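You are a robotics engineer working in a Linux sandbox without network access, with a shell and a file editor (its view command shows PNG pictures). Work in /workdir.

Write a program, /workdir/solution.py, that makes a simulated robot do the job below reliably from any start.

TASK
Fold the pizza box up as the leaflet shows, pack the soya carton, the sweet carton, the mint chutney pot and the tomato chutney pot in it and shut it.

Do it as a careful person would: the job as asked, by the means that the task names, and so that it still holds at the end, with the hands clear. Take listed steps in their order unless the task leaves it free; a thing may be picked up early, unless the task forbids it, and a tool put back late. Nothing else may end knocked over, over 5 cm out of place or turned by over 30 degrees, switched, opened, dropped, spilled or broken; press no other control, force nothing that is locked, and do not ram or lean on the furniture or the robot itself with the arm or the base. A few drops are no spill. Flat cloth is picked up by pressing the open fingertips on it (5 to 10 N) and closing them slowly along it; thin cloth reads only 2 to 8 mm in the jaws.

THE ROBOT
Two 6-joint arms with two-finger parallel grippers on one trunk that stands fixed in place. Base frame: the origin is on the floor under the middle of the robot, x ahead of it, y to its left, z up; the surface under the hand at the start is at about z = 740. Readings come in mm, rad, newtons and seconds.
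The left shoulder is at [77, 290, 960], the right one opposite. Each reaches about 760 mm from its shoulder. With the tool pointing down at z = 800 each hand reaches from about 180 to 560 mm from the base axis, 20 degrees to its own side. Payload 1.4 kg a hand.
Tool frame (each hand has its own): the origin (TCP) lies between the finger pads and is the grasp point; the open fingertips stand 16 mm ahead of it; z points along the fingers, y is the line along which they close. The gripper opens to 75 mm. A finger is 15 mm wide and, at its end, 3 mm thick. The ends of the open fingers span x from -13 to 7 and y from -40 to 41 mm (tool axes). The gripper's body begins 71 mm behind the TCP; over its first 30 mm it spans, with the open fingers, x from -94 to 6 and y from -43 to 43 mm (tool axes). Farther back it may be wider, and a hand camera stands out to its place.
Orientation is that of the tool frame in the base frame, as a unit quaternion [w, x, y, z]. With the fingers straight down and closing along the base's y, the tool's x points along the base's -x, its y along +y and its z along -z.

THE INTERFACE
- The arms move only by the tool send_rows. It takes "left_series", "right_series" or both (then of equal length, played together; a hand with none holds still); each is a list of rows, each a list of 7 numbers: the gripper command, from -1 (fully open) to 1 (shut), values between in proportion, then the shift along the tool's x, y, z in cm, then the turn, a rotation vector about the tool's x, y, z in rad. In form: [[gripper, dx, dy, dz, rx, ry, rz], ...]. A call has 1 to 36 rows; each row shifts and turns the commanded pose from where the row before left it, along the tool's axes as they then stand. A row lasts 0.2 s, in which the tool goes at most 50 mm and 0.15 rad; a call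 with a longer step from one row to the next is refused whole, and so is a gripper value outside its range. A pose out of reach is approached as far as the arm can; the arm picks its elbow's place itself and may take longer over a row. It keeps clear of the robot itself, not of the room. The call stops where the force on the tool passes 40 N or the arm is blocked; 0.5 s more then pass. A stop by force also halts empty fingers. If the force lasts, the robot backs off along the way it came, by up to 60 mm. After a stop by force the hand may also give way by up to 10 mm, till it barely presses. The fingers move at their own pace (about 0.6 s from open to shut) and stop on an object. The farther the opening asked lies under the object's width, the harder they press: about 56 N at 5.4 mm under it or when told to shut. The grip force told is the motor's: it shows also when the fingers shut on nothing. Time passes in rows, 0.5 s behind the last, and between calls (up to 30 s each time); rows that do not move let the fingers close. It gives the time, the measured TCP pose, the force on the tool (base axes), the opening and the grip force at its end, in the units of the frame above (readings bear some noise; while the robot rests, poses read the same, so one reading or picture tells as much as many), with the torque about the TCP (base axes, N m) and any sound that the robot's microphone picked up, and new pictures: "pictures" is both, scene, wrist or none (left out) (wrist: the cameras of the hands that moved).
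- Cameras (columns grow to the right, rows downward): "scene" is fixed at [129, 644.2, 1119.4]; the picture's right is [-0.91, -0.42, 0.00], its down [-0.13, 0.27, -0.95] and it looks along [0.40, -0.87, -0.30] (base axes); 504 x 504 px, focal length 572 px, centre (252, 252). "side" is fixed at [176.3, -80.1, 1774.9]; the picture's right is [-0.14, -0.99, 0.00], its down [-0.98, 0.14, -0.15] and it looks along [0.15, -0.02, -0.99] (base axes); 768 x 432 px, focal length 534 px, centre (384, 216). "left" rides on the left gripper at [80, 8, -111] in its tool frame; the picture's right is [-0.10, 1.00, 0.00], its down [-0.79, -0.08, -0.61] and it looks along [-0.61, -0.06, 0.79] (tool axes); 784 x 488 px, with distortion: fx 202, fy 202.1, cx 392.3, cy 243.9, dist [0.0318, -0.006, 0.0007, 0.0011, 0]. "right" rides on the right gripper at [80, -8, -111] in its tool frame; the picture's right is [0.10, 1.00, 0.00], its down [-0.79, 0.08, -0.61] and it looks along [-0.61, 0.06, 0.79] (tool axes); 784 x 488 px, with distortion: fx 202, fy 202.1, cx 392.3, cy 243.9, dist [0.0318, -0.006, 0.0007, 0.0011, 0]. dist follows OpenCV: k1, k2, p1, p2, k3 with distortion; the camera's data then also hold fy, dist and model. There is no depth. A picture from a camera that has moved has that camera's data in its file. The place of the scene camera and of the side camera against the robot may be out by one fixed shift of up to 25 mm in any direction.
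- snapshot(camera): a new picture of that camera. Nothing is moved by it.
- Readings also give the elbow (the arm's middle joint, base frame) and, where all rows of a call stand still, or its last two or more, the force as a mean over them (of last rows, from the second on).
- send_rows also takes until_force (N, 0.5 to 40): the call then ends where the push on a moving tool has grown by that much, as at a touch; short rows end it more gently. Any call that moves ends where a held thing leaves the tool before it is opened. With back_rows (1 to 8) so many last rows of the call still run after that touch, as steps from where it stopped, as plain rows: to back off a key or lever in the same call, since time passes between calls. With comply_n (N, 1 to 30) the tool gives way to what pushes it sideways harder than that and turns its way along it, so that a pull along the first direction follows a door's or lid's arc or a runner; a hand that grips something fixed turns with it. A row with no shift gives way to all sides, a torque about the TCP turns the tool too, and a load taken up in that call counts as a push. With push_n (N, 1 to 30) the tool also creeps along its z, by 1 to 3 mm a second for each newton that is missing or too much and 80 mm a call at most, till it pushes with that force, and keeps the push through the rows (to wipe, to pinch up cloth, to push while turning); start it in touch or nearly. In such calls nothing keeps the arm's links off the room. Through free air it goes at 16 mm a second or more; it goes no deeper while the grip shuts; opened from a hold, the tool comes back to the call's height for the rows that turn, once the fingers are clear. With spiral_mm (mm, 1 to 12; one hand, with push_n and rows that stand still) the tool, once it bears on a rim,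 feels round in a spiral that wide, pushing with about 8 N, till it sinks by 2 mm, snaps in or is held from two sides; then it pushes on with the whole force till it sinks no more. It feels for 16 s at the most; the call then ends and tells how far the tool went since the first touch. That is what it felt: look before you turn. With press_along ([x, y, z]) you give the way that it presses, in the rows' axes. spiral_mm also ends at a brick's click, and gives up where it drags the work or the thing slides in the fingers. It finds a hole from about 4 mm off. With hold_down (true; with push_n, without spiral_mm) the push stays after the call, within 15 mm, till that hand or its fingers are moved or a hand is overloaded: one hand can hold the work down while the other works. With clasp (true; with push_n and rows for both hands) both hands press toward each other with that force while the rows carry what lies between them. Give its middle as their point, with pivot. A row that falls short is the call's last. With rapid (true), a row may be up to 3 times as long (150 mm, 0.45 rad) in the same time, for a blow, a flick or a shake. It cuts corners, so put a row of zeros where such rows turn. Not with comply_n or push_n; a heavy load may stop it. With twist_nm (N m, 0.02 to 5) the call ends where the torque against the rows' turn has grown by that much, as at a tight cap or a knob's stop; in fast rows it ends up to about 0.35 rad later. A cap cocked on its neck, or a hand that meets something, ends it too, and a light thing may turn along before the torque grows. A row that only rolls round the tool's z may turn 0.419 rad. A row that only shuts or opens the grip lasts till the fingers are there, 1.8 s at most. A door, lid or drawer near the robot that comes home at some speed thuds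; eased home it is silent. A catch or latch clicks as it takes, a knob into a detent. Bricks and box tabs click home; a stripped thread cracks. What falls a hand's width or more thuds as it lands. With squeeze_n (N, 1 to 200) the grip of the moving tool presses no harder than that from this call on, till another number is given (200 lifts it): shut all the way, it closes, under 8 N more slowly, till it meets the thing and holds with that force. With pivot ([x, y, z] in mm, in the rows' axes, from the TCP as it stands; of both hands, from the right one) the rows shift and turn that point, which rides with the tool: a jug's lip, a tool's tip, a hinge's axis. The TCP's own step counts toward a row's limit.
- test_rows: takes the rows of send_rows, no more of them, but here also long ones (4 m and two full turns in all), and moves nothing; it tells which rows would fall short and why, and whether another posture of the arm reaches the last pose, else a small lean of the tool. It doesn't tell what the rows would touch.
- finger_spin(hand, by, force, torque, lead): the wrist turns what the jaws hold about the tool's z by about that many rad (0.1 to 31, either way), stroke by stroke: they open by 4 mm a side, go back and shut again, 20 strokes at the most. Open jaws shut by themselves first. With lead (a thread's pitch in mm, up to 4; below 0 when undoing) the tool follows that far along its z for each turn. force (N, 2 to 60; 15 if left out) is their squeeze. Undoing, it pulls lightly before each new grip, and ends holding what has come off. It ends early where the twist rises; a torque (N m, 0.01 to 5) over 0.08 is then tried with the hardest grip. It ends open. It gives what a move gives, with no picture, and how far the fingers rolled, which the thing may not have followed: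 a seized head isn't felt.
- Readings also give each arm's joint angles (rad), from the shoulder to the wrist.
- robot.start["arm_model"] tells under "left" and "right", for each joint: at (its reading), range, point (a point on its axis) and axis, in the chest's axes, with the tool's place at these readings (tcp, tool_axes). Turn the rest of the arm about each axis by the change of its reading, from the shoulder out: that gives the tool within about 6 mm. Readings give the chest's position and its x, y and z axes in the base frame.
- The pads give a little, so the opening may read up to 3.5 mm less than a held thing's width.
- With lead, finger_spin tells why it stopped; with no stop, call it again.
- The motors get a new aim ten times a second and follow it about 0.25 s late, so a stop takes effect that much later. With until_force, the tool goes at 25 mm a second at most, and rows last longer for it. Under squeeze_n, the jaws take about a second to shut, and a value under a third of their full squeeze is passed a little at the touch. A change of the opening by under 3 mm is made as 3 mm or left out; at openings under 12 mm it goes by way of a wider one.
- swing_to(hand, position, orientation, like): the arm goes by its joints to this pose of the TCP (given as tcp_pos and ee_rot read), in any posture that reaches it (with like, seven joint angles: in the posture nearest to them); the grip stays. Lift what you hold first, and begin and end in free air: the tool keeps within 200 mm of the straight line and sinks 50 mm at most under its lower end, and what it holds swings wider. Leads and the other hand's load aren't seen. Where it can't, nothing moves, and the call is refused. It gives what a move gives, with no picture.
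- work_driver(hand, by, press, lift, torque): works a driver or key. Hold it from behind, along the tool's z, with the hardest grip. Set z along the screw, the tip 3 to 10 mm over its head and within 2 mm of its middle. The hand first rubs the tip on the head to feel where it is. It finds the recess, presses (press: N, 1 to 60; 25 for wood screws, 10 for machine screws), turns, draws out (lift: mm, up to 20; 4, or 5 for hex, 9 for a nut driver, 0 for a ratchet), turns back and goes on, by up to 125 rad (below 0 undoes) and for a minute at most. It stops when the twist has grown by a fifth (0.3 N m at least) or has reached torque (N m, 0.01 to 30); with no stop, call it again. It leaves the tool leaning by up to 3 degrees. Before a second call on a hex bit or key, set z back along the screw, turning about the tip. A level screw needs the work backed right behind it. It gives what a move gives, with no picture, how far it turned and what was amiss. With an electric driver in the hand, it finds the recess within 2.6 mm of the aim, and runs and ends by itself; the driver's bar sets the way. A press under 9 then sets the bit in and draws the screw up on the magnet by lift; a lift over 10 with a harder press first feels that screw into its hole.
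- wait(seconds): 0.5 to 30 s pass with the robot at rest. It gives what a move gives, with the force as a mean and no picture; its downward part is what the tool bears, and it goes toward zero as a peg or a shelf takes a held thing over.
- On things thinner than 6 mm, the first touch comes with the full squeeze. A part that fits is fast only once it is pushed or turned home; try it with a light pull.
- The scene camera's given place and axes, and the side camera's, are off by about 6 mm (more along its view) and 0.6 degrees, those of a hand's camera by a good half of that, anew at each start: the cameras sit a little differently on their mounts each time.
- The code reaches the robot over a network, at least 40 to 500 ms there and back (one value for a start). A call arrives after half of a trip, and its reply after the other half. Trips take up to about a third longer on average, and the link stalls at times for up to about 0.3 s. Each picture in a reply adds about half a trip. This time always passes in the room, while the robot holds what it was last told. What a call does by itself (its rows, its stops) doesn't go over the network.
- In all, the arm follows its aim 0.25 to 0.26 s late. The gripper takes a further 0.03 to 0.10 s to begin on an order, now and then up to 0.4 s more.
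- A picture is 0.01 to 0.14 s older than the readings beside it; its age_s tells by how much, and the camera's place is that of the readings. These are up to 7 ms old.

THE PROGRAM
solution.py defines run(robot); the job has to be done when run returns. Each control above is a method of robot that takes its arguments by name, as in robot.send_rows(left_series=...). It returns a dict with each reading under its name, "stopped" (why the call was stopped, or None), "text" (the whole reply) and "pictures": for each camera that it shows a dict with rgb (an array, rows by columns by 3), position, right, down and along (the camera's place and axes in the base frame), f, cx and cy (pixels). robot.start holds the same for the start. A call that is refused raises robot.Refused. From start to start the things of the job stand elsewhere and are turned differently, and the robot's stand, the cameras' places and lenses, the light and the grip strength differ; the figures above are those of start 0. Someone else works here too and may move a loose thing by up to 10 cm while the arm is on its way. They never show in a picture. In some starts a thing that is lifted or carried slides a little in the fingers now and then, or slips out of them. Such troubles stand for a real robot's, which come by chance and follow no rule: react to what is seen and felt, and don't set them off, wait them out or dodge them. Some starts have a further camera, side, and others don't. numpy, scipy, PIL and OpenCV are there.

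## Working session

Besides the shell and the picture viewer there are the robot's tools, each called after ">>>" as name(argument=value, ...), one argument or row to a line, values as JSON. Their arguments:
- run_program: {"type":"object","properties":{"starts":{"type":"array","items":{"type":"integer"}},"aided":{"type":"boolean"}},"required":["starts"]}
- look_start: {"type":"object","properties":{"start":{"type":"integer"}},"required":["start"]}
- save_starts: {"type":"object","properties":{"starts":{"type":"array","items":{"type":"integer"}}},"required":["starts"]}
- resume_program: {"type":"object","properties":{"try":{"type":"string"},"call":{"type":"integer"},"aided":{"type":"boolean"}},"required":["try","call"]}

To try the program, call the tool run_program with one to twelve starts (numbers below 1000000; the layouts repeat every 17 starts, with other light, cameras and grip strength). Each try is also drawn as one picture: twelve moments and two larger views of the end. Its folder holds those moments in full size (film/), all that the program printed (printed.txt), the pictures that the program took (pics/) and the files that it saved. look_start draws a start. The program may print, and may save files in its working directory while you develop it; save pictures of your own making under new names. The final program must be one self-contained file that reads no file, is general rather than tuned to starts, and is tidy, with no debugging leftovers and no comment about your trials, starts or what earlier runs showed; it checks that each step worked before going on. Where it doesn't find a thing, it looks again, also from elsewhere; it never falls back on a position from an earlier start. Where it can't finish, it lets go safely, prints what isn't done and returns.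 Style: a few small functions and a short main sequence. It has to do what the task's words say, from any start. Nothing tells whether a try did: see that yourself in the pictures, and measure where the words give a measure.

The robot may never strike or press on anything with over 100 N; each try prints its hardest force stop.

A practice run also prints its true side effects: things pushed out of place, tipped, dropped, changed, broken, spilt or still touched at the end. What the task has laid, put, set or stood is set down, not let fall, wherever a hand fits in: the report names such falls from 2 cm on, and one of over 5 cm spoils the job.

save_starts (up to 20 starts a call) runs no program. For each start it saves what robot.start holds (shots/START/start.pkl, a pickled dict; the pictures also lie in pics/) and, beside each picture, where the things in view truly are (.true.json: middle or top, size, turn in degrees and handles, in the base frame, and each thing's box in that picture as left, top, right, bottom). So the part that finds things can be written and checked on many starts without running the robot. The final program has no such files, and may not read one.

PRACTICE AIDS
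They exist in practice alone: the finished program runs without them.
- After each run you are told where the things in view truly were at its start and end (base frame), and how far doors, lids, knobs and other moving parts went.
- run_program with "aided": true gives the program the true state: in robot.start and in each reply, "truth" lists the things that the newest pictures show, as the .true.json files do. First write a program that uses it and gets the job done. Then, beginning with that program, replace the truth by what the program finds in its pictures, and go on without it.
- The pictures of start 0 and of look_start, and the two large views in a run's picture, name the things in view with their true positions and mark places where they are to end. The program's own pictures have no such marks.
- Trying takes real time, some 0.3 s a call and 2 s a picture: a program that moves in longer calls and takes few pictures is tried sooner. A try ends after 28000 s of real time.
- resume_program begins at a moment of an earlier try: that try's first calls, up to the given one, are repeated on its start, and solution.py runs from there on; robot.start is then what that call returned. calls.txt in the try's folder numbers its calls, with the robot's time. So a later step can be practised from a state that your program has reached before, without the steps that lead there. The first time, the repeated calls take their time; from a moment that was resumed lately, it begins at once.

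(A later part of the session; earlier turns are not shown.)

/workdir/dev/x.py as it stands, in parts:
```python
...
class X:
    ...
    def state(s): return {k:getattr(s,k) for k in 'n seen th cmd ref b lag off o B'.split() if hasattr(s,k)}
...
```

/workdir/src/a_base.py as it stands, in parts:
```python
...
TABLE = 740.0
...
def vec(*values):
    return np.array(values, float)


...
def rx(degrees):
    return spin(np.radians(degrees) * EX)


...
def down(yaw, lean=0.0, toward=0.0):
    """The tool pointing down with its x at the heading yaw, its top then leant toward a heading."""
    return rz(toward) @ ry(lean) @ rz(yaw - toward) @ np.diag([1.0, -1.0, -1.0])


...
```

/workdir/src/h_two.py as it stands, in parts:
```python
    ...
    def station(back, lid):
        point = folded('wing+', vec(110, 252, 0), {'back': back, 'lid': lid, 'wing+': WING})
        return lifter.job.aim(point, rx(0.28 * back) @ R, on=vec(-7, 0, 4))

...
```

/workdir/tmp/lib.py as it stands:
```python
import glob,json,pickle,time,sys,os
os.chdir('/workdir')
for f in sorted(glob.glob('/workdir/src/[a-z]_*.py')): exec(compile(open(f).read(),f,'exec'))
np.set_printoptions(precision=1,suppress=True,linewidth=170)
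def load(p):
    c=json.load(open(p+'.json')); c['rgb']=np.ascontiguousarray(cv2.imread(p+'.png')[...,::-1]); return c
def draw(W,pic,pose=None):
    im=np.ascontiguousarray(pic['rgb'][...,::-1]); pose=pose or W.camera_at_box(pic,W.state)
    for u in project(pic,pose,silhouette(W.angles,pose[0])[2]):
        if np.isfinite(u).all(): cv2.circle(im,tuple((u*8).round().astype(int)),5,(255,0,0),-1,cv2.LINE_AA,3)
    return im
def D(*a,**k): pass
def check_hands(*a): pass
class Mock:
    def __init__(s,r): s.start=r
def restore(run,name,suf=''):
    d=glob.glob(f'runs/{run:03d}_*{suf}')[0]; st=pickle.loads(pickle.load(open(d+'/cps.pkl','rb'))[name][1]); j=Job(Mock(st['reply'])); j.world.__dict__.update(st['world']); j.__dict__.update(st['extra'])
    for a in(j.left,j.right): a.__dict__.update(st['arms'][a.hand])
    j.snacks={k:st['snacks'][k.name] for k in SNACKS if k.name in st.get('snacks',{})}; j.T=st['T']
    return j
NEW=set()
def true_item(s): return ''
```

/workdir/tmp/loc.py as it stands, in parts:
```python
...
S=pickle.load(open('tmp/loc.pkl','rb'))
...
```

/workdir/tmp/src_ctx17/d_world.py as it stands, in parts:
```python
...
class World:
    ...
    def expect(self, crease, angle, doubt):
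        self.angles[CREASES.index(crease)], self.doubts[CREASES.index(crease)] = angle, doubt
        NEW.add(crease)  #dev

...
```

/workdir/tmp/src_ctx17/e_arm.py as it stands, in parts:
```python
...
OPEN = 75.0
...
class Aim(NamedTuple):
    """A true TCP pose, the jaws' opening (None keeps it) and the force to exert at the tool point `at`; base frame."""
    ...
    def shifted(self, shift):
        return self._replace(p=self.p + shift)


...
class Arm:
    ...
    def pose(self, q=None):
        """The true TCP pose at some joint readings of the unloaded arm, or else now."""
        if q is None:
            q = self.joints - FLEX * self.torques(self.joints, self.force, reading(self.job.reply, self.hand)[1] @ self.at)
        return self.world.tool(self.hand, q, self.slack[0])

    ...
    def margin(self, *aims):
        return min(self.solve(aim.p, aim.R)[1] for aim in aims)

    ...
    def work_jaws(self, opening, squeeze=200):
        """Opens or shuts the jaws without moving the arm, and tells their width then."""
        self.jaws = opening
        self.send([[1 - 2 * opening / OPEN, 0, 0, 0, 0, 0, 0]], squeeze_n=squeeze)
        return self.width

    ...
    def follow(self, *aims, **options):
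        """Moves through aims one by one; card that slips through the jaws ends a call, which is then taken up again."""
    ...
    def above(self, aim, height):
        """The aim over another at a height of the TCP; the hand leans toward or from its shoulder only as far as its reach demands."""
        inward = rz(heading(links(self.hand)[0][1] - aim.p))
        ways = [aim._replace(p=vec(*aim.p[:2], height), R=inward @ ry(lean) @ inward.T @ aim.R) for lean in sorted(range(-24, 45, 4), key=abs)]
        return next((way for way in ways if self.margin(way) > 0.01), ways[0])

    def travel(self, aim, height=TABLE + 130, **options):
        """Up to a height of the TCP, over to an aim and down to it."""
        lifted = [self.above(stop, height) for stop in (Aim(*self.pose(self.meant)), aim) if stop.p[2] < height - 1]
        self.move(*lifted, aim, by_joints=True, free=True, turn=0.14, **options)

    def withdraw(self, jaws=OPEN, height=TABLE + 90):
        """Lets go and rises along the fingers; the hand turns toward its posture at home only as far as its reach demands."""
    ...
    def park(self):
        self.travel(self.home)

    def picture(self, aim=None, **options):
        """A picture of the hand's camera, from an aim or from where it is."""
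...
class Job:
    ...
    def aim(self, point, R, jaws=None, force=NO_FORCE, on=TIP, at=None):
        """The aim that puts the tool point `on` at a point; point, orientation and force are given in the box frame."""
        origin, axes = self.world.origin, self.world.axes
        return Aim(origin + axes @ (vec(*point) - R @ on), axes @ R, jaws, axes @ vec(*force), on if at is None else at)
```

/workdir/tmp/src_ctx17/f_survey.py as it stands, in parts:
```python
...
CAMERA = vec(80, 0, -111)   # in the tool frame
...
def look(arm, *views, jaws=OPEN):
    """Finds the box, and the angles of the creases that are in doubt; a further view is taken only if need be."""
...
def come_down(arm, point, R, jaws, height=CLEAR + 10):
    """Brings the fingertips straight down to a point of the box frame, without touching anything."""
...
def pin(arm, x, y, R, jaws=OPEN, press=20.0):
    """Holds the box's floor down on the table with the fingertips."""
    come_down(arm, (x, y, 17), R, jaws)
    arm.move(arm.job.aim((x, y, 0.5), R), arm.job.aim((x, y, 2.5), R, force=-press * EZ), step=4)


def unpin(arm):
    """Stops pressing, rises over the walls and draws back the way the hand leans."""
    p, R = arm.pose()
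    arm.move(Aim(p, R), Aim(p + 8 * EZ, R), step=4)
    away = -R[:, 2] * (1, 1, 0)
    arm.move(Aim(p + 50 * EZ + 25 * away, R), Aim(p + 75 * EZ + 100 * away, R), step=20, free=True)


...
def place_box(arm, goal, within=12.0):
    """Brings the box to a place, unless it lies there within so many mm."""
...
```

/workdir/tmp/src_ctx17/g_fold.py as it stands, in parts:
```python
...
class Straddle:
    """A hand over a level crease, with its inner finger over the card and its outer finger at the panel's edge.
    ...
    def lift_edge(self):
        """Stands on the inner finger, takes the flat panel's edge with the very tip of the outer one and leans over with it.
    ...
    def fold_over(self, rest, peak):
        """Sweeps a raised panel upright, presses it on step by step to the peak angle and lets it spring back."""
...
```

>>> resume_program(
  try="085_start14",
  call=42,
  aided=true,
)

```text
start 14: the program ran to its end; ended at 182 s after 24 calls; force stops 0; side effects: checked towel was pushed out of place; snack box is still touched; picture: runs/132_start14/film.png
truly, at the start (base frame, mm): pizza box middle [427.0, -91.0, 742.0], turned -151.0 degrees; soya carton middle [456.0, 227.0, 764.0], turned -108.0 degrees; pizza box inside top [427.0, -92.0, 743.0], turned -151.0 degrees; sweet carton middle [531.0, 202.0, 760.0], turned -108.0 degrees; mint chutney pot middle [310.0, 275.0, 763.0], turned -108.0 degrees; tomato chutney pot middle [382.0, 252.0, 763.0], turned -108.0 degrees; pizza box right front ear middle [272.0, -43.0, 742.0], turned to 0.0 degrees (shut 90.0, open 0.0); snack board middle [420.0, 239.0, 744.0], turned -108.0 degrees; pizza box right side middle [329.0, -146.0, 742.0], turned to 0.1 degrees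 (shut 90.0, open 0.0); pizza box front wall middle [369.0, 11.0, 742.0], turned to -0.0 degrees (shut 90.0, open 0.0); pizza box wall top middle [355.0, 36.0, 742.0], turned to 0.0 degrees (shut 90.0, open 0.0); pizza box inner wall middle [342.0, 60.0, 742.0], turned to 0.0 degrees (shut 90.0, open 0.0); pizza box right back ear middle [386.0, -247.0, 742.0], turned to -0.0 degrees (shut 90.0, open 0.0); pizza box left front ear middle [466.0, 66.0, 742.0], turned to -0.0 degrees (shut 90.0, open 0.0); pizza box back wall middle [484.0, -193.0, 742.0], turned to 0.6 degrees (shut 90.0, open 0.0); pizza box left side middle [524.0, -36.0, 742.0], turned to -0.0 degrees (shut 90.0, open 0.0)
truly, at the end (base frame, mm): pizza box middle [372.0, -92.0, 741.0], turned -177.0 degrees; soya carton middle [456.0, 227.0, 764.0], turned -108.0 degrees; pizza box inside top [372.0, -94.0, 743.0], turned -177.0 degrees; sweet carton middle [531.0, 202.0, 760.0], turned -108.0 degrees; mint chutney pot middle [310.0, 275.0, 763.0], turned -108.0 degrees; tomato chutney pot middle [382.0, 252.0, 763.0], turned -108.0 degrees; pizza box left side middle [484.0, -86.0, 741.0], turned to 0.0 degrees (shut 90.0, open 0.0); pizza box back wall middle [378.0, -209.0, 742.0], turned to 0.7 degrees (shut 90.0, open 0.0); pizza box front wall middle [366.0, 25.0, 741.0], turned to -0.0 degrees (shut 90.0, open 0.0); pizza box right side middle [260.0, -97.0, 742.0], turned to 0.1 degrees (shut 90.0, open 0.0); pizza box left back ear middle [489.0, -203.0, 741.0], turned to 0.0 degrees (shut 90.0, open 0.0); pizza box left front ear middle [478.0, 31.0, 742.0], turned to 0.0 degrees (shut 90.0, open 0.0); pizza box wall top middle [365.0, 53.0, 742.0], turned to -0.0 degrees (shut 90.0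, open 0.0); pizza box right back ear middle [266.0, -213.0, 742.0], turned to 0.0 degrees (shut 90.0, open 0.0); pizza box right front ear middle [255.0, 20.0, 742.0], turned to 0.0 degrees (shut 90.0, open 0.0); pizza box inner wall middle [364.0, 81.0, 742.0], turned to -0.0 degrees (shut 90.0, open 0.0)
truly, parts that move: pizza box right front ear turns from 90 (shut) to 0 (open) degrees: 0 at the start, 0 to 0 on the way, 0 at the end; pizza box right side turns from 90 (shut) to 0 (open) degrees: 0.1 at the start, 0.1 to 0.1 on the way, 0.1 at the end; pizza box front wall turns from 90 (shut) to 0 (open) degrees: -0 at the start, -0 to -0 on the way, -0 at the end; pizza box wall top turns from 90 (shut) to 0 (open) degrees: 0 at the start, 0 to 0 on the way, -0 at the end; pizza box inner wall turns from 90 (shut) to 0 (open) degrees: 0 at the start, 0 to 0 on the way, -0 at the end; pizza box right back ear turns from 90 (shut) to 0 (open) degrees: -0 at the start, -0 to -0 on the way, 0 at the end; pizza box left front ear turns from 90 (shut) to 0 (open) degrees: -0 at the start, -0 to -0 on the way, 0 at the end; pizza box back wall turns from 90 (shut) to 0 (open) degrees: 0.6 at the start, 0.4 to 0.7 on the way, 0.7 at the end
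```

>>> resume_program(
  try="086_start8",
  call=65,
  aided=true,
)

```text
start 8: the program ran to its end; ended at 245 s after 30 calls; force stops 0; side effects: checked towel was pushed out of place; picture: runs/133_start8/film.png
truly, at the start (base frame, mm): pizza box middle [426.0, -42.0, 742.0], turned -135.0 degrees; soya carton middle [509.0, 363.0, 764.0], turned -18.0 degrees; pizza box inside top [427.0, -44.0, 743.0], turned -135.0 degrees; sweet carton middle [534.0, 438.0, 760.0], turned -18.0 degrees; mint chutney pot middle [461.0, 218.0, 763.0], turned -19.0 degrees; tomato chutney pot middle [484.0, 289.0, 763.0], turned -18.0 degrees; pizza box right front ear middle [264.0, -39.0, 742.0], turned to 0.0 degrees (shut 90.0, open 0.0); pizza box front wall middle [343.0, 40.0, 742.0], turned to 0.0 degrees (shut 90.0, open 0.0); pizza box wall top middle [323.0, 60.0, 742.0], turned to 0.0 degrees (shut 90.0, open 0.0); pizza box inner wall middle [303.0, 80.0, 742.0], turned to 0.0 degrees (shut 90.0, open 0.0); pizza box right side middle [347.0, -122.0, 741.0], turned to 0.0 degrees (shut 90.0, open 0.0); pizza box left front ear middle [421.0, 119.0, 742.0], turned to 0.0 degrees (shut 90.0, open 0.0); pizza box left side middle [504.0, 37.0, 742.0], turned to -0.0 degrees (shut 90.0, open 0.0); pizza box right back ear middle [429.0, -203.0, 742.0], turned to 0.1 degrees (shut 90.0, open 0.0); snack board middle [497.0, 327.0, 744.0], turned -18.0 degrees; pizza box back wall middle [508.0, -125.0, 742.0], turned to 0.1 degrees (shut 90.0, open 0.0)
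truly, at the end (base frame, mm): pizza box middle [365.0, -93.0, 742.0], turned -169.0 degrees; soya carton middle [509.0, 363.0, 764.0], turned -18.0 degrees; pizza box inside top [366.0, -95.0, 743.0], turned -169.0 degrees; sweet carton middle [534.0, 438.0, 760.0], turned -18.0 degrees; mint chutney pot middle [461.0, 218.0, 763.0], turned -19.0 degrees; tomato chutney pot middle [484.0, 289.0, 763.0], turned -18.0 degrees; towel middle [540.0, -451.0, 755.0], its own corners [[552.0, -491.0, 741.0], [479.0, -529.0, 741.0], [472.0, -545.0, 741.0], [649.0, -375.0, 741.0]], 24% lying open; pizza box lid flap middle [432.0, -422.0, 743.0], turned to -0.0 degrees (shut 90.0, open 0.0); pizza box left lid wing middle [511.0, -300.0, 743.0], turned to 0.6 degrees (shut 90.0, open 0.0); pizza box lid middle [411.0, -317.0, 742.0], turned to 0.2 degrees (shut 90.0, open 0.0); pizza box left back ear middle [498.0, -185.0, 742.0], turned to 1.1 degrees (shut 90.0, open 0.0); pizza box right lid wing middle [312.0, -340.0, 742.0], turned to -0.1 degrees (shut 90.0, open 0.0); pizza box back wall middle [389.0, -208.0, 742.0], turned to 0.2 degrees (shut 90.0, open 0.0); pizza box right back ear middle [279.0, -229.0, 742.0], turned to 0.3 degrees (shut 90.0, open 0.0); snack board middle [497.0, 327.0, 744.0], turned -18.0 degrees; pizza box left side middle [475.0, -71.0, 742.0], turned to 0.0 degrees (shut 90.0, open 0.0)
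truly, parts that move: pizza box right front ear turns from 90 (shut) to 0 (open) degrees: 0 at the start, 0 to 0 on the way, 0 at the end; pizza box front wall turns from 90 (shut) to 0 (open) degrees: 0 at the start, 0 to 0 on the way, 0 at the end; pizza box wall top turns from 90 (shut) to 0 (open) degrees: 0 at the start, 0 to 0 on the way, 0 at the end; pizza box inner wall turns from 90 (shut) to 0 (open) degrees: 0 at the start, 0 to 0 on the way, 0 at the end; pizza box right side turns from 90 (shut) to 0 (open) degrees: 0 at the start, 0 to 0 on the way, 0 at the end; pizza box left front ear turns from 90 (shut) to 0 (open) degrees: 0 at the start, 0 to 0 on the way, 0 at the end; pizza box left side turns from 90 (shut) to 0 (open) degrees: -0 at the start, -0 to -0 on the way, 0 at the end; pizza box right back ear turns from 90 (shut) to 0 (open) degrees: 0.1 at the start, 0.1 to 0.3 on the way, 0.3 at the end
```

```bash
cd /workdir && for r in 132_start14 133_start8; do grep -v '^\s*$' runs/$r/printed.txt | cut -c1-220; done; python3 - <<'E'
import cv2,numpy as np
I=[cv2.imread(f'/workdir/runs/{r}/catch.png') for r in('132_start14','133_start8')]; I=[i for i in I if i is not None]
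w=max(i.shape[1] for i in I); cv2.imwrite('/workdir/tmp/a.png',(255*(np.vstack([np.pad(i,((0,0),(0,w-i.shape[1]),(0,0))) for i in I])/255.)**.7).astype(np.uint8))
E
```

```text
43 towel [ 540.8 -354.8  760. ] 2499 [555.0, -357.0, 761.0] 
55 grip [-179.7  272.    14. ] 0.0 
EXC Stuck('the right hand cannot reach [ 643. -614.  793.]') ['experiment:1990', 'follow:733', 'move:689']
66 end t=182 
66 towel [ 523.1 -419.9  760. ] 2319 [537.0, -428.0, 758.0] 
77 grip [-107.2  359.7   14. ] 3.2  lid=-0
84 taut 4 t=214 76.5 [-7.  6.  1.] [-0. -1. 23.] [-29.3  20.8   4.6] 1.7 
92 look 203/203 [354.7 -95.7 190. ] 
95 fin 
95 end t=245 [ WARN:0@0.006] global loadsave.cpp:275 findDecoder imread_('/workdir/runs/132_start14/catch.png'): can't open/read file: check file path/integrity
```

View /workdir/tmp/a.png

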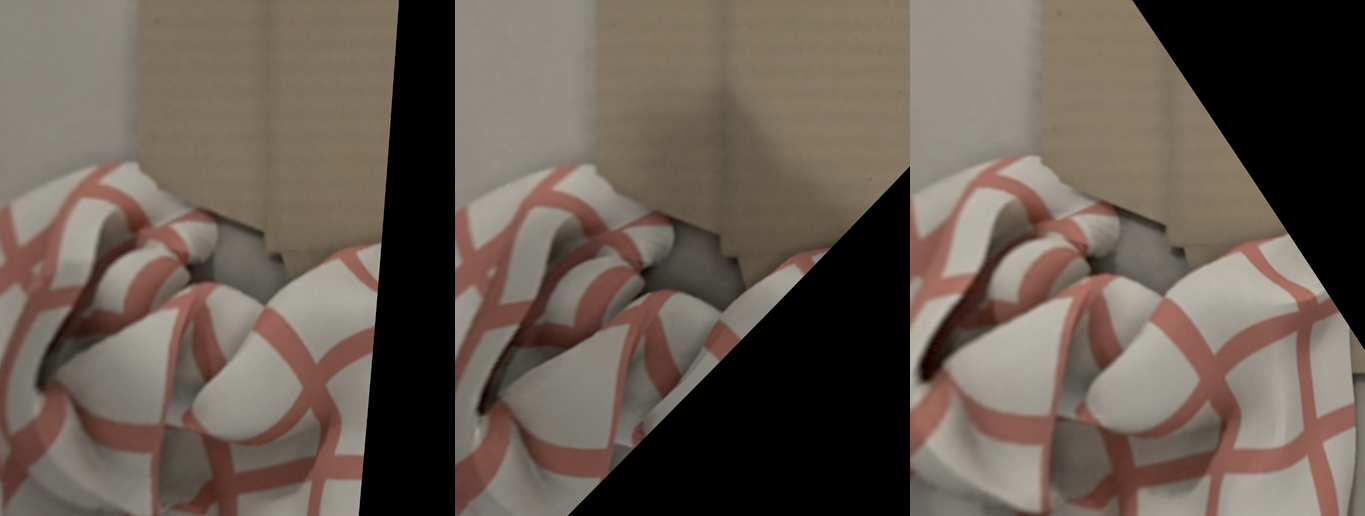

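```bash
cd /workdir && head -3 runs/133_start8/calls.txt; tail -2 runs/133_start8/calls.txt; cat > dev/x9.py <<'E'
def close(j,name):
    W=j.world; arm=j.right
    p=arm.picture(j.aim((-30,290,200),down(30,15),OPEN,on=CAMERA)); SHOTS.append(p['rgb'][:400,100:700]); cv2.imwrite('catch.png',np.hstack(SHOTS)[...,::-1]); D(name,SPY.T['towel']['centre'])
SHOTS=[]
def experiment(j):
    W=j.world; arm=j.right
    if j.left.force.any():
        arm.follow(Aim(*arm.pose()),step=5); arm.work_jaws(OPEN); arm.withdraw(OPEN,TABLE+110); unpin(j.left); j.left.park(); look(arm)
    cp('spread'); close(j,'before')
    lifter,sweeper=Straddle(arm,'wing-',215,0),Straddle(arm,'wing-',225,28)
    arm.travel(sweeper.station(90).shifted(vec(0,-40,70)),height=0)
    pin(j.left,24,112,down(-80,47,-70),0,20); W.expect('wing-',10,5)
    if any(lifter.lift_edge() for _ in range(2)):
        W.expect('wing-',58,24); sweeper.fold_over(0,150)
    unpin(j.left); j.left.park(); close(j,'folded'); look(arm); cp('folded')
    place_box(arm,W.state[:3]+vec(-5,70,-14),20); close(j,'moved')
E
./mk x9 133:spread:8 129:taut:14
```

```text
1 1.1 s swing_to
2 2.8 s swing_to
3 5.5 s send_rows
94 240.0 s send_rows
95 245.0 s send_rows
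133_start8 92
129_start14 68
```

>>> resume_program(
  try="133_start8",
  call=92,
  aided=true,
)

```text
start 8: the program ran to its end; ended at 466 s after 116 calls; force stops 0; side effects: checked towel was pushed out of place; picture: runs/134_start8/film.png
truly, at the start (base frame, mm): pizza box middle [426.0, -42.0, 742.0], turned -135.0 degrees; soya carton middle [509.0, 363.0, 764.0], turned -18.0 degrees; pizza box inside top [427.0, -44.0, 743.0], turned -135.0 degrees; sweet carton middle [534.0, 438.0, 760.0], turned -18.0 degrees; mint chutney pot middle [461.0, 218.0, 763.0], turned -19.0 degrees; tomato chutney pot middle [484.0, 289.0, 763.0], turned -18.0 degrees; pizza box right front ear middle [264.0, -39.0, 742.0], turned to 0.0 degrees (shut 90.0, open 0.0); pizza box front wall middle [343.0, 40.0, 742.0], turned to 0.0 degrees (shut 90.0, open 0.0); pizza box wall top middle [323.0, 60.0, 742.0], turned to 0.0 degrees (shut 90.0, open 0.0); pizza box inner wall middle [303.0, 80.0, 742.0], turned to 0.0 degrees (shut 90.0, open 0.0); pizza box right side middle [347.0, -122.0, 741.0], turned to 0.0 degrees (shut 90.0, open 0.0); pizza box left front ear middle [421.0, 119.0, 742.0], turned to 0.0 degrees (shut 90.0, open 0.0); pizza box left side middle [504.0, 37.0, 742.0], turned to -0.0 degrees (shut 90.0, open 0.0); pizza box right back ear middle [429.0, -203.0, 742.0], turned to 0.1 degrees (shut 90.0, open 0.0); snack board middle [497.0, 327.0, 744.0], turned -18.0 degrees; pizza box back wall middle [508.0, -125.0, 742.0], turned to 0.1 degrees (shut 90.0, open 0.0)
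truly, at the end (base frame, mm): pizza box middle [318.0, -23.0, 742.0], turned 174.0 degrees; soya carton middle [509.0, 363.0, 764.0], turned -18.0 degrees; pizza box inside top [318.0, -25.0, 743.0], turned 174.0 degrees; sweet carton middle [534.0, 438.0, 760.0], turned -18.0 degrees; mint chutney pot middle [461.0, 218.0, 763.0], turned -19.0 degrees; tomato chutney pot middle [484.0, 289.0, 763.0], turned -18.0 degrees; pizza box left side middle [429.0, -35.0, 742.0], turned to 0.0 degrees (shut 90.0, open 0.0); pizza box back wall middle [306.0, -140.0, 742.0], turned to 0.1 degrees (shut 90.0, open 0.0); pizza box right side middle [207.0, -12.0, 742.0], turned to 0.0 degrees (shut 90.0, open 0.0); pizza box left back ear middle [417.0, -151.0, 742.0], turned to 0.9 degrees (shut 90.0, open 0.0); pizza box front wall middle [330.0, 93.0, 742.0], turned to -0.0 degrees (shut 90.0, open 0.0); pizza box right back ear middle [195.0, -127.0, 742.0], turned to 0.3 degrees (shut 90.0, open 0.0); pizza box wall top middle [333.0, 121.0, 742.0], turned to -0.0 degrees (shut 90.0, open 0.0); pizza box left front ear middle [441.0, 82.0, 742.0], turned to -0.0 degrees (shut 90.0, open 0.0); pizza box right front ear middle [220.0, 105.0, 742.0], turned to 0.0 degrees (shut 90.0, open 0.0); pizza box inner wall middle [336.0, 149.0, 742.0], turned to 0.0 degrees (shut 90.0, open 0.0)
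truly, parts that move: pizza box right front ear turns from 90 (shut) to 0 (open) degrees: 0 at the start, 0 to 0 on the way, 0 at the end; pizza box front wall turns from 90 (shut) to 0 (open) degrees: 0 at the start, 0 to 0 on the way, -0 at the end; pizza box wall top turns from 90 (shut) to 0 (open) degrees: 0 at the start, 0 to 0 on the way, -0 at the end; pizza box inner wall turns from 90 (shut) to 0 (open) degrees: 0 at the start, 0 to 0 on the way, 0 at the end; pizza box right side turns from 90 (shut) to 0 (open) degrees: 0 at the start, 0 to 0 on the way, 0 at the end; pizza box left front ear turns from 90 (shut) to 0 (open) degrees: 0 at the start, 0 to 0.1 on the way, -0 at the end; pizza box left side turns from 90 (shut) to 0 (open) degrees: -0 at the start, -0 to -0 on the way, 0 at the end; pizza box right back ear turns from 90 (shut) to 0 (open) degrees: 0.1 at the start, 0.1 to 0.3 on the way, 0.3 at the end
```

>>> resume_program(
  try="129_start14",
  call=68,
  aided=true,
)

```text
start 14: the program ran to its end; ended at 311 s after 51 calls; force stops 0; side effects: checked towel was pushed out of place; picture: runs/135_start14/film.png
truly, at the start (base frame, mm): pizza box middle [427.0, -91.0, 742.0], turned -151.0 degrees; soya carton middle [456.0, 227.0, 764.0], turned -108.0 degrees; pizza box inside top [427.0, -92.0, 743.0], turned -151.0 degrees; sweet carton middle [531.0, 202.0, 760.0], turned -108.0 degrees; mint chutney pot middle [310.0, 275.0, 763.0], turned -108.0 degrees; tomato chutney pot middle [382.0, 252.0, 763.0], turned -108.0 degrees; pizza box right front ear middle [272.0, -43.0, 742.0], turned to 0.0 degrees (shut 90.0, open 0.0); snack board middle [420.0, 239.0, 744.0], turned -108.0 degrees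; pizza box right side middle [329.0, -146.0, 742.0], turned to 0.1 degrees (shut 90.0, open 0.0); pizza box front wall middle [369.0, 11.0, 742.0], turned to -0.0 degrees (shut 90.0, open 0.0); pizza box wall top middle [355.0, 36.0, 742.0], turned to 0.0 degrees (shut 90.0, open 0.0); pizza box inner wall middle [342.0, 60.0, 742.0], turned to 0.0 degrees (shut 90.0, open 0.0); pizza box right back ear middle [386.0, -247.0, 742.0], turned to -0.0 degrees (shut 90.0, open 0.0); pizza box left front ear middle [466.0, 66.0, 742.0], turned to -0.0 degrees (shut 90.0, open 0.0); pizza box back wall middle [484.0, -193.0, 742.0], turned to 0.6 degrees (shut 90.0, open 0.0); pizza box left side middle [524.0, -36.0, 742.0], turned to -0.0 degrees (shut 90.0, open 0.0)
truly, at the end (base frame, mm): pizza box middle [357.0, -27.0, 742.0], turned 164.0 degrees; soya carton middle [456.0, 227.0, 764.0], turned -108.0 degrees; pizza box inside top [356.0, -29.0, 743.0], turned 164.0 degrees; sweet carton middle [531.0, 202.0, 760.0], turned -108.0 degrees; mint chutney pot middle [310.0, 275.0, 763.0], turned -108.0 degrees; tomato chutney pot middle [382.0, 252.0, 763.0], turned -108.0 degrees; pizza box left lid wing middle [389.0, -278.0, 743.0], turned to 1.5 degrees (shut 90.0, open 0.0); towel middle [453.0, -388.0, 754.0], its own corners [[472.0, -425.0, 744.0], [416.0, -393.0, 741.0], [333.0, -405.0, 743.0], [597.0, -442.0, 741.0]], 31% lying open; pizza box lid middle [292.0, -246.0, 742.0], turned to 0.3 degrees (shut 90.0, open 0.0); pizza box left back ear middle [431.0, -170.0, 742.0], turned to 0.2 degrees (shut 90.0, open 0.0); pizza box lid flap middle [262.0, -349.0, 743.0], turned to -0.0 degrees (shut 90.0, open 0.0); pizza box back wall middle [324.0,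 -139.0, 742.0], turned to 0.2 degrees (shut 90.0, open 0.0); pizza box right lid wing middle [194.0, -221.0, 742.0], turned to 0.1 degrees (shut 90.0, open 0.0); pizza box left side middle [464.0, -59.0, 742.0], turned to 0.1 degrees (shut 90.0, open 0.0); pizza box right back ear middle [217.0, -107.0, 742.0], turned to 0.2 degrees (shut 90.0, open 0.0); snack board middle [420.0, 239.0, 744.0], turned -108.0 degrees
truly, parts that move: pizza box right front ear turns from 90 (shut) to 0 (open) degrees: 0 at the start, 0 to 0 on the way, -0 at the end; pizza box right side turns from 90 (shut) to 0 (open) degrees: 0.1 at the start, 0.1 to 0.1 on the way, 0.1 at the end; pizza box front wall turns from 90 (shut) to 0 (open) degrees: -0 at the start, -0 to -0 on the way, -0 at the end; pizza box wall top turns from 90 (shut) to 0 (open) degrees: 0 at the start, 0 to 0 on the way, 0 at the end; pizza box inner wall turns from 90 (shut) to 0 (open) degrees: 0 at the start, 0 to 0 on the way, 0 at the end; pizza box right back ear turns from 90 (shut) to 0 (open) degrees: -0 at the start, -0 to 0.2 on the way, 0.2 at the end; pizza box left front ear turns from 90 (shut) to 0 (open) degrees: -0 at the start, -0 to -0 on the way, 0 at the end; pizza box back wall turns from 90 (shut) to 0 (open) degrees: 0.6 at the start, -0 to 1.4 on the way, 0.2 at the end
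```

```bash
cd /workdir && cat > ct <<'E'
#!/usr/bin/env python3
import cv2,numpy as np,sys,glob
I=[]
for r in sys.argv[1:]:
  for d in sorted(glob.glob(f'/workdir/runs/{int(r):03d}_*')):
    print(d[14:]); print(*[l[:200].rstrip() for l in open(d+'/printed.txt') if l.strip()],sep='\n'); I+=[cv2.imread(f) for f in glob.glob(d+'/catch.png')]
if I:
  w=max(i.shape[1] for i in I); im=(255*(np.vstack([np.pad(i,((0,0),(0,w-i.shape[1]),(0,0))) for i in I])/255.)**.7).astype(np.uint8)
  cv2.imwrite('/workdir/tmp/a.png',im)
E
chmod +x ct; ./ct 134 135
```

```text
134_start8
93 before [540.0, -451.0, 755.0]
111 edge 27 55.4 8.2  flap=3 w-=48 near12
128 peak 71/1 82/1 89/0 98/3 105/2 108/2 116/1 138/0 150/-2 6.5  flap=1 w-=144 box(367,-95,1,189,0) near18
133 folded [522.0, -448.0, 757.0]  w-=74
134 look 170/170 [356.6 -97.  187. ] wing-:75
134 shove [-83. 313.] 157.0 95 [332.3 -41.7 175.4]
139 shoved [-6.4  2.7  1. ]  box(334,-41,1,174,0)
142 look 0/166 [324.2 -40.6 172.9]
142 shove [-83. 313.] 82.9 5 [323.2 -35.8 173.2]
148 shoved [2.6 2.9 3.7]  box(329,-14,1,173,0)
151 look 191/191 [320.2 -15.9 172.1]
151 shove [ -90. -151.] -82.9 5 [319.5 -19.9 171.5]
158 shoved [2.3 5.4 3.1]
161 look 188/188 [319.7 -15.8 171.9]
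161 shove [ -90. -151.] -83.1 5 [319.1 -19.7 171.4]
167 shoved [0.1 2.9 3. ]
170 look 191/191 [319.8 -16.3 171.8]
170 shove [ -90. -151.] -83.2 5 [319.2 -20.2 171.2]
173 shoved [2.8 3.7 3. ]  box(328,-17,1,173,0)
176 look 188/188 [319.3 -18.4 171.6]
176 shove [ -90. -151.] -83.4 5 [318.6 -22.4 171.1]
180 shoved [2.4 3.8 3.1]  box(328,-19,1,173,0)
183 look 198/198 [318.7 -20.6 171.4]
183 shove [ -90. -151.] -83.6 5 [318.  -24.6 170.9]
186 shoved [3.1 4.9 3. ]
189 look 203/203 [318.3 -22.6 171.3]  box(327,-21,1,173,0)
189 shove [ -90. -151.] 156.3 5 [315.8 -22.3 172.1]
192 shoved [1.9 5.4 3.2]
195 look 186/186 [315.1 -22.4 171.8]  box(325,-21,1,173,0)
195 shove [ -90. -151.] -83.2 5 [314.4 -26.3 171.3]
199 shoved [3.8 6.7 2.3]
202 look 211/211 [314.4 -24.9 171.7]  box(323,-24,1,173,0)
202 shove [ -90. -151.] 156.7 5 [311.9 -24.6 172.5]
205 shoved [-0.4  5.9  3. ]  box(320,-23,1,174,0)
208 look 191/191 [309.7 -24.6 172.5]  box(318,-23,1,174,0)
EXC Stuck('the box does not slide') ['experiment:1995', 'place_box:963']
208 end t=466
135_start14
76 look 214/214 [ 357.  -103.   182.3]  back=0 w-=-0
77 before [556.0, -424.0, 754.0]
89 edge 1 34.6 0.0  w-=3
97 edge 1 33.8 0.1  w-=2
103 folded [555.0, -424.0, 754.0]
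104 look 207/206 [ 357.7 -103.1  180.6] wing-:2
104 shove [-83. 313.] 150.6 100 [339.2 -42.8 168.3]
109 shoved [-13.1   3.3  -1.1]  box(338,-24,0,168,0)
112 look 0/164 [323.  -31.7 166.5]
112 shove [  90. -151.] -6.5 35 [340.  -40.2 160.5]
115 shoved [-1.1 -0.6  2.2]  box(353,-27,1,164,0)
118 look 220/221 [342.7 -36.8 162.4]  box(357,-27,1,164,0)
119 moved [453.0, -388.0, 754.0]
119 end t=310
```

View /workdir/tmp/a.png

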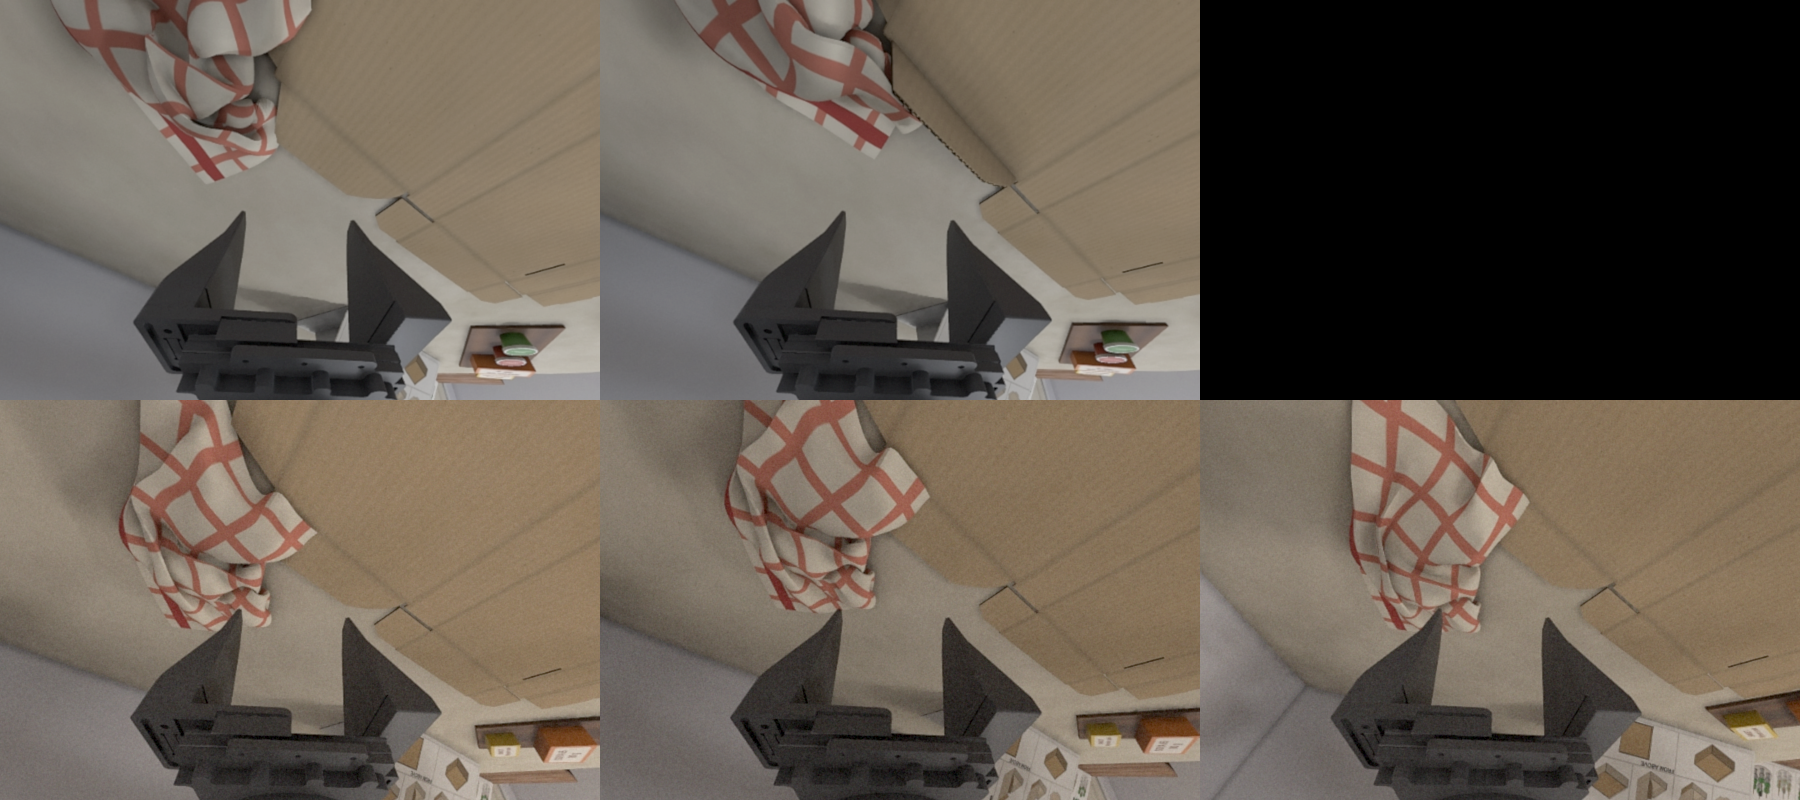

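```bash
cd /workdir && python3 - <<'E'
import cv2,glob,numpy as np
fs=sorted(glob.glob('/workdir/runs/134_start8/pics/*right.png')); print([f[-13:-10] for f in fs])
row=[cv2.resize(cv2.imread(f)[60:330,130:430],None,fx=2,fy=2,interpolation=2) for f in (fs[-11],fs[-10],fs[-1])]
cv2.imwrite('/workdir/tmp/a.png',(255*(np.hstack(row)/255.)**.7).astype(np.uint8))
E
```

```text
['123', '125', '169', '171', '180', '189', '200', '210', '217', '224', '231', '238', '245', '252']
```

View /workdir/tmp/a.png

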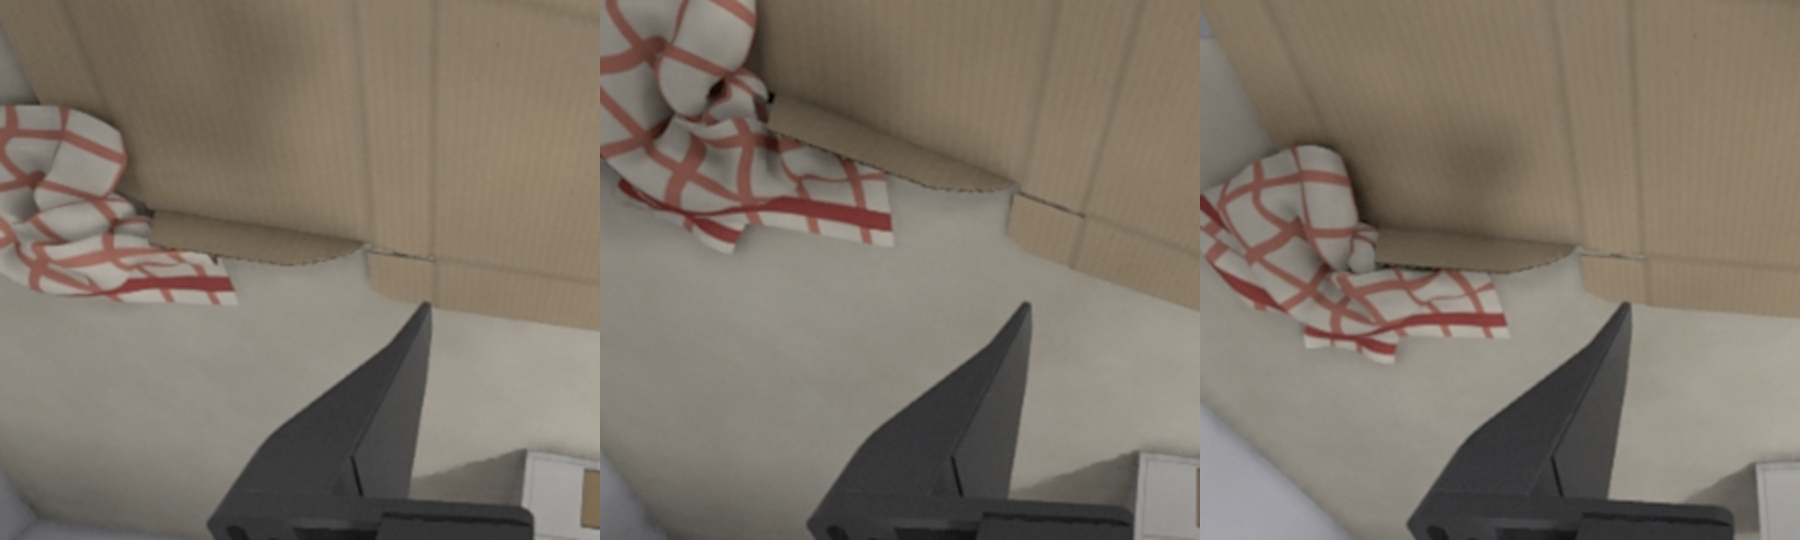

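```bash
cd /workdir && cat > dev/xlib.py <<'E'
SHOTS=[]
def keep(p,box=(100,0,700,400)):
    SHOTS.append(cv2.resize(p['rgb'][box[1]:box[3],box[0]:box[2]],(540,360),interpolation=2)); S=SHOTS+[0*SHOTS[0]]*(-len(SHOTS)%3)
    cv2.imwrite('catch.png',np.vstack([np.hstack(S[i:i+3]) for i in range(0,len(S),3)])[...,::-1])
TW=lambda:SPY.T.get('towel',{}).get('centre')
def close(j,name):
    keep(j.right.picture(j.aim((-30,290,200),down(30,15),OPEN,on=CAMERA))); D(name,TW())
def lift_test(j,g,hs=(60,100,140,170,200)):
    arm=j.right; R=down(0,18); come_down(arm,g,R,OPEN,90); D('grip',arm.work_jaws(0,40))
    j.left.travel(j.aim((-20,150,130),rx(48)@down(0,18),OPEN,on=CAMERA))
    for h in hs:
        a=arm.above(j.aim(g+vec(h/8,0,0),R),TABLE+h); arm.follow(a,step=12,rest=2,pictures='wrist'); p=j.left.picture()
        D('lift',h,arm.pose()[0]-a.p,arm.width,TW())
        if h>90: keep(p,(200,80,590,340))
    keep(arm.picture())
E
sed -i "s/\['coll','harness',sys.argv\[1\]\]/['coll','harness','xlib',sys.argv[1]]/" mk
cat > dev/x10.py <<'E'
def experiment(j):
    lift_test(j,vec(-135,335,6))
E
./mk x10 134:folded:8
```

```text
134_start8 134
```

>>> resume_program(
  try="134_start8",
  call=134,
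  aided=true,
)

```text
start 8: the program ran to its end; ended at 326 s after 9 calls; force stops 0; side effects: checked towel was pushed out of place; checked towel is still touched; picture: runs/136_start8/film.png
truly, at the start (base frame, mm): pizza box middle [426.0, -42.0, 742.0], turned -135.0 degrees; soya carton middle [509.0, 363.0, 764.0], turned -18.0 degrees; pizza box inside top [427.0, -44.0, 743.0], turned -135.0 degrees; sweet carton middle [534.0, 438.0, 760.0], turned -18.0 degrees; mint chutney pot middle [461.0, 218.0, 763.0], turned -19.0 degrees; tomato chutney pot middle [484.0, 289.0, 763.0], turned -18.0 degrees; pizza box right front ear middle [264.0, -39.0, 742.0], turned to 0.0 degrees (shut 90.0, open 0.0); pizza box front wall middle [343.0, 40.0, 742.0], turned to 0.0 degrees (shut 90.0, open 0.0); pizza box wall top middle [323.0, 60.0, 742.0], turned to 0.0 degrees (shut 90.0, open 0.0); pizza box inner wall middle [303.0, 80.0, 742.0], turned to 0.0 degrees (shut 90.0, open 0.0); pizza box right side middle [347.0, -122.0, 741.0], turned to 0.0 degrees (shut 90.0, open 0.0); pizza box left front ear middle [421.0, 119.0, 742.0], turned to 0.0 degrees (shut 90.0, open 0.0); pizza box left side middle [504.0, 37.0, 742.0], turned to -0.0 degrees (shut 90.0, open 0.0); pizza box right back ear middle [429.0, -203.0, 742.0], turned to 0.1 degrees (shut 90.0, open 0.0); snack board middle [497.0, 327.0, 744.0], turned -18.0 degrees; pizza box back wall middle [508.0, -125.0, 742.0], turned to 0.1 degrees (shut 90.0, open 0.0)
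truly, at the end (base frame, mm): pizza box middle [367.0, -95.0, 742.0], turned -172.0 degrees; soya carton middle [509.0, 363.0, 764.0], turned -18.0 degrees; pizza box inside top [367.0, -97.0, 743.0], turned -172.0 degrees; sweet carton middle [534.0, 438.0, 760.0], turned -18.0 degrees; mint chutney pot middle [461.0, 218.0, 763.0], turned -19.0 degrees; tomato chutney pot middle [484.0, 289.0, 763.0], turned -18.0 degrees; towel middle [526.0, -441.0, 756.0], its own corners [[553.0, -479.0, 741.0], [494.0, -535.0, 741.0], [502.0, -549.0, 748.0], [576.0, -354.0, 741.0]], 20% lying open; pizza box left lid wing middle [488.0, -311.0, 761.0], turned to 74.4 degrees (shut 90.0, open 0.0); pizza box lid flap middle [417.0, -427.0, 744.0], turned to 1.2 degrees (shut 90.0, open 0.0); pizza box lid middle [401.0, -321.0, 742.0], turned to 0.5 degrees (shut 90.0, open 0.0); pizza box left back ear middle [495.0, -194.0, 742.0], turned to 1.1 degrees (shut 90.0, open 0.0); pizza box right lid wing middle [301.0, -339.0, 742.0], turned to 0.1 degrees (shut 90.0, open 0.0); pizza box back wall middle [384.0, -211.0, 741.0], turned to 0.0 degrees (shut 90.0, open 0.0); pizza box right back ear middle [274.0, -226.0, 742.0], turned to 0.3 degrees (shut 90.0, open 0.0); pizza box left side middle [478.0, -79.0, 742.0], turned to 0.0 degrees (shut 90.0, open 0.0); snack board middle [497.0, 327.0, 744.0], turned -18.0 degrees
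truly, parts that move: pizza box right front ear turns from 90 (shut) to 0 (open) degrees: 0 at the start, 0 to 0 on the way, 0 at the end; pizza box front wall turns from 90 (shut) to 0 (open) degrees: 0 at the start, 0 to 0 on the way, -0 at the end; pizza box wall top turns from 90 (shut) to 0 (open) degrees: 0 at the start, 0 to 0 on the way, 0 at the end; pizza box inner wall turns from 90 (shut) to 0 (open) degrees: 0 at the start, 0 to 0 on the way, 0 at the end; pizza box right side turns from 90 (shut) to 0 (open) degrees: 0 at the start, 0 to 0 on the way, 0 at the end; pizza box left front ear turns from 90 (shut) to 0 (open) degrees: 0 at the start, 0 to 0 on the way, 0 at the end; pizza box left side turns from 90 (shut) to 0 (open) degrees: -0 at the start, -0 to -0 on the way, 0 at the end; pizza box right back ear turns from 90 (shut) to 0 (open) degrees: 0.1 at the start, 0.1 to 0.3 on the way, 0.3 at the end
```

```bash
cd /workdir; ./ct 136
```

```text
136_start8
143 grip 4.3
EXC Stuck('the left hand cannot reach [ 512. -290.  816.]') ['experiment:1996', 'lift_test:1989', 'travel:757', 'move:689']
143 end t=326
```

```bash
cd /workdir && sed -i 's/j.aim((-20,150,130),rx(48)@down(0,18),OPEN,on=CAMERA)/j.aim((-10,90,130),rx(50)@down(0,18),OPEN,on=CAMERA)/; s/keep(p,(200,80,590,340))/keep(p)/' dev/xlib.py && python3 - <<'E'
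exec(open('/workdir/tmp/lib.py').read())
j=restore(134,'folded'); print(j.left.margin(j.aim((-10,90,130),rx(50)@down(0,18),OPEN,on=CAMERA)))
g=vec(-135,335,6)
for h in (60,100,140,170,200): print(j.right.margin(j.right.above(j.aim(g+vec(h/8,0,0),down(0,18)),TABLE+h)))
E
./mk x10 134:folded:8
```

```text
0.12799047865062713
0.5190403865494075
0.48308506684092056
0.4234494523367357
0.36404011378681805
0.2928897508403944
134_start8 134
```

>>> resume_program(
  try="134_start8",
  call=134,
  aided=true,
)

```text
start 8: the program ran to its end; ended at 341 s after 20 calls; force stops 0; side effects: checked towel was pushed out of place; checked towel is still touched; picture: runs/137_start8/film.png
truly, at the start (base frame, mm): pizza box middle [426.0, -42.0, 742.0], turned -135.0 degrees; soya carton middle [509.0, 363.0, 764.0], turned -18.0 degrees; pizza box inside top [427.0, -44.0, 743.0], turned -135.0 degrees; sweet carton middle [534.0, 438.0, 760.0], turned -18.0 degrees; mint chutney pot middle [461.0, 218.0, 763.0], turned -19.0 degrees; tomato chutney pot middle [484.0, 289.0, 763.0], turned -18.0 degrees; pizza box right front ear middle [264.0, -39.0, 742.0], turned to 0.0 degrees (shut 90.0, open 0.0); pizza box front wall middle [343.0, 40.0, 742.0], turned to 0.0 degrees (shut 90.0, open 0.0); pizza box wall top middle [323.0, 60.0, 742.0], turned to 0.0 degrees (shut 90.0, open 0.0); pizza box inner wall middle [303.0, 80.0, 742.0], turned to 0.0 degrees (shut 90.0, open 0.0); pizza box right side middle [347.0, -122.0, 741.0], turned to 0.0 degrees (shut 90.0, open 0.0); pizza box left front ear middle [421.0, 119.0, 742.0], turned to 0.0 degrees (shut 90.0, open 0.0); pizza box left side middle [504.0, 37.0, 742.0], turned to -0.0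 degrees (shut 90.0, open 0.0); pizza box right back ear middle [429.0, -203.0, 742.0], turned to 0.1 degrees (shut 90.0, open 0.0); snack board middle [497.0, 327.0, 744.0], turned -18.0 degrees; pizza box back wall middle [508.0, -125.0, 742.0], turned to 0.1 degrees (shut 90.0, open 0.0)
truly, at the end (base frame, mm): pizza box middle [363.0, -96.0, 763.0], turned -173.0 degrees; soya carton middle [509.0, 363.0, 764.0], turned -18.0 degrees; pizza box inside top [363.0, -98.0, 764.0], turned -173.0 degrees; sweet carton middle [534.0, 438.0, 760.0], turned -18.0 degrees; mint chutney pot middle [461.0, 218.0, 763.0], turned -19.0 degrees; tomato chutney pot middle [484.0, 289.0, 763.0], turned -18.0 degrees; pizza box left back ear middle [488.0, -197.0, 777.0], turned to 1.0 degrees (shut 90.0, open 0.0); towel middle [497.0, -421.0, 869.0], its own corners [[550.0, -388.0, 788.0], [512.0, -456.0, 741.0], [501.0, -473.0, 767.0], [538.0, -370.0, 888.0]], 11% lying open; pizza box left lid wing middle [477.0, -309.0, 817.0], turned to 74.4 degrees (shut 90.0, open 0.0); pizza box back wall middle [377.0, -211.0, 777.0], turned to 2.4 degrees (shut 90.0, open 0.0); pizza box lid middle [391.0, -320.0, 798.0], turned to 2.1 degrees (shut 90.0, open 0.0); pizza box lid flap middle [403.0, -424.0, 819.0], turned to 1.2 degrees (shut 90.0, open 0.0); pizza box left side middle [474.0, -82.0, 763.0], turned to 0.0 degrees (shut 90.0, open 0.0); pizza box right lid wing middle [290.0, -336.0, 799.0], turned to 0.1 degrees (shut 90.0, open 0.0); pizza box right back ear middle [266.0, -224.0, 776.0], turned to 0.3 degrees (shut 90.0, open 0.0); pizza box left front ear middle [459.0, 33.0, 749.0], turned to 0.0 degrees (shut 90.0, open 0.0)
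truly, parts that move: pizza box right front ear turns from 90 (shut) to 0 (open) degrees: 0 at the start, 0 to 0 on the way, 0 at the end; pizza box front wall turns from 90 (shut) to 0 (open) degrees: 0 at the start, 0 to 0 on the way, -0 at the end; pizza box wall top turns from 90 (shut) to 0 (open) degrees: 0 at the start, 0 to 0 on the way, 0 at the end; pizza box inner wall turns from 90 (shut) to 0 (open) degrees: 0 at the start, 0 to 0 on the way, 0 at the end; pizza box right side turns from 90 (shut) to 0 (open) degrees: 0 at the start, 0 to 0 on the way, 0 at the end; pizza box left front ear turns from 90 (shut) to 0 (open) degrees: 0 at the start, 0 to 0 on the way, 0 at the end; pizza box left side turns from 90 (shut) to 0 (open) degrees: -0 at the start, -0 to -0 on the way, 0 at the end; pizza box right back ear turns from 90 (shut) to 0 (open) degrees: 0.1 at the start, 0.1 to 0.3 on the way, 0.3 at the end
```

```bash
cd /workdir; ./ct 137
```

```text
137_start8
142 grip 3.2
145 lift 60 [-3.2  1.9  0.9] 3.2 [517.0, -441.0, 772.0]
147 lift 100 [-6.   2.1 -1.7] 3.2 [510.0, -439.0, 792.0]
149 lift 140 [-7.7  2.9 -4.1] 3.2 [504.0, -429.0, 816.0]  back=2 lid=2
151 lift 170 [-7.2  2.2 -5.1] 3.2 [500.0, -423.0, 841.0]  box(364,-97,11,187,4)
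153 lift 200 [-7.2  2.6 -5.6] 3.2 [497.0, -421.0, 869.0]  box(363,-96,22,187,7)
154 end t=340
```

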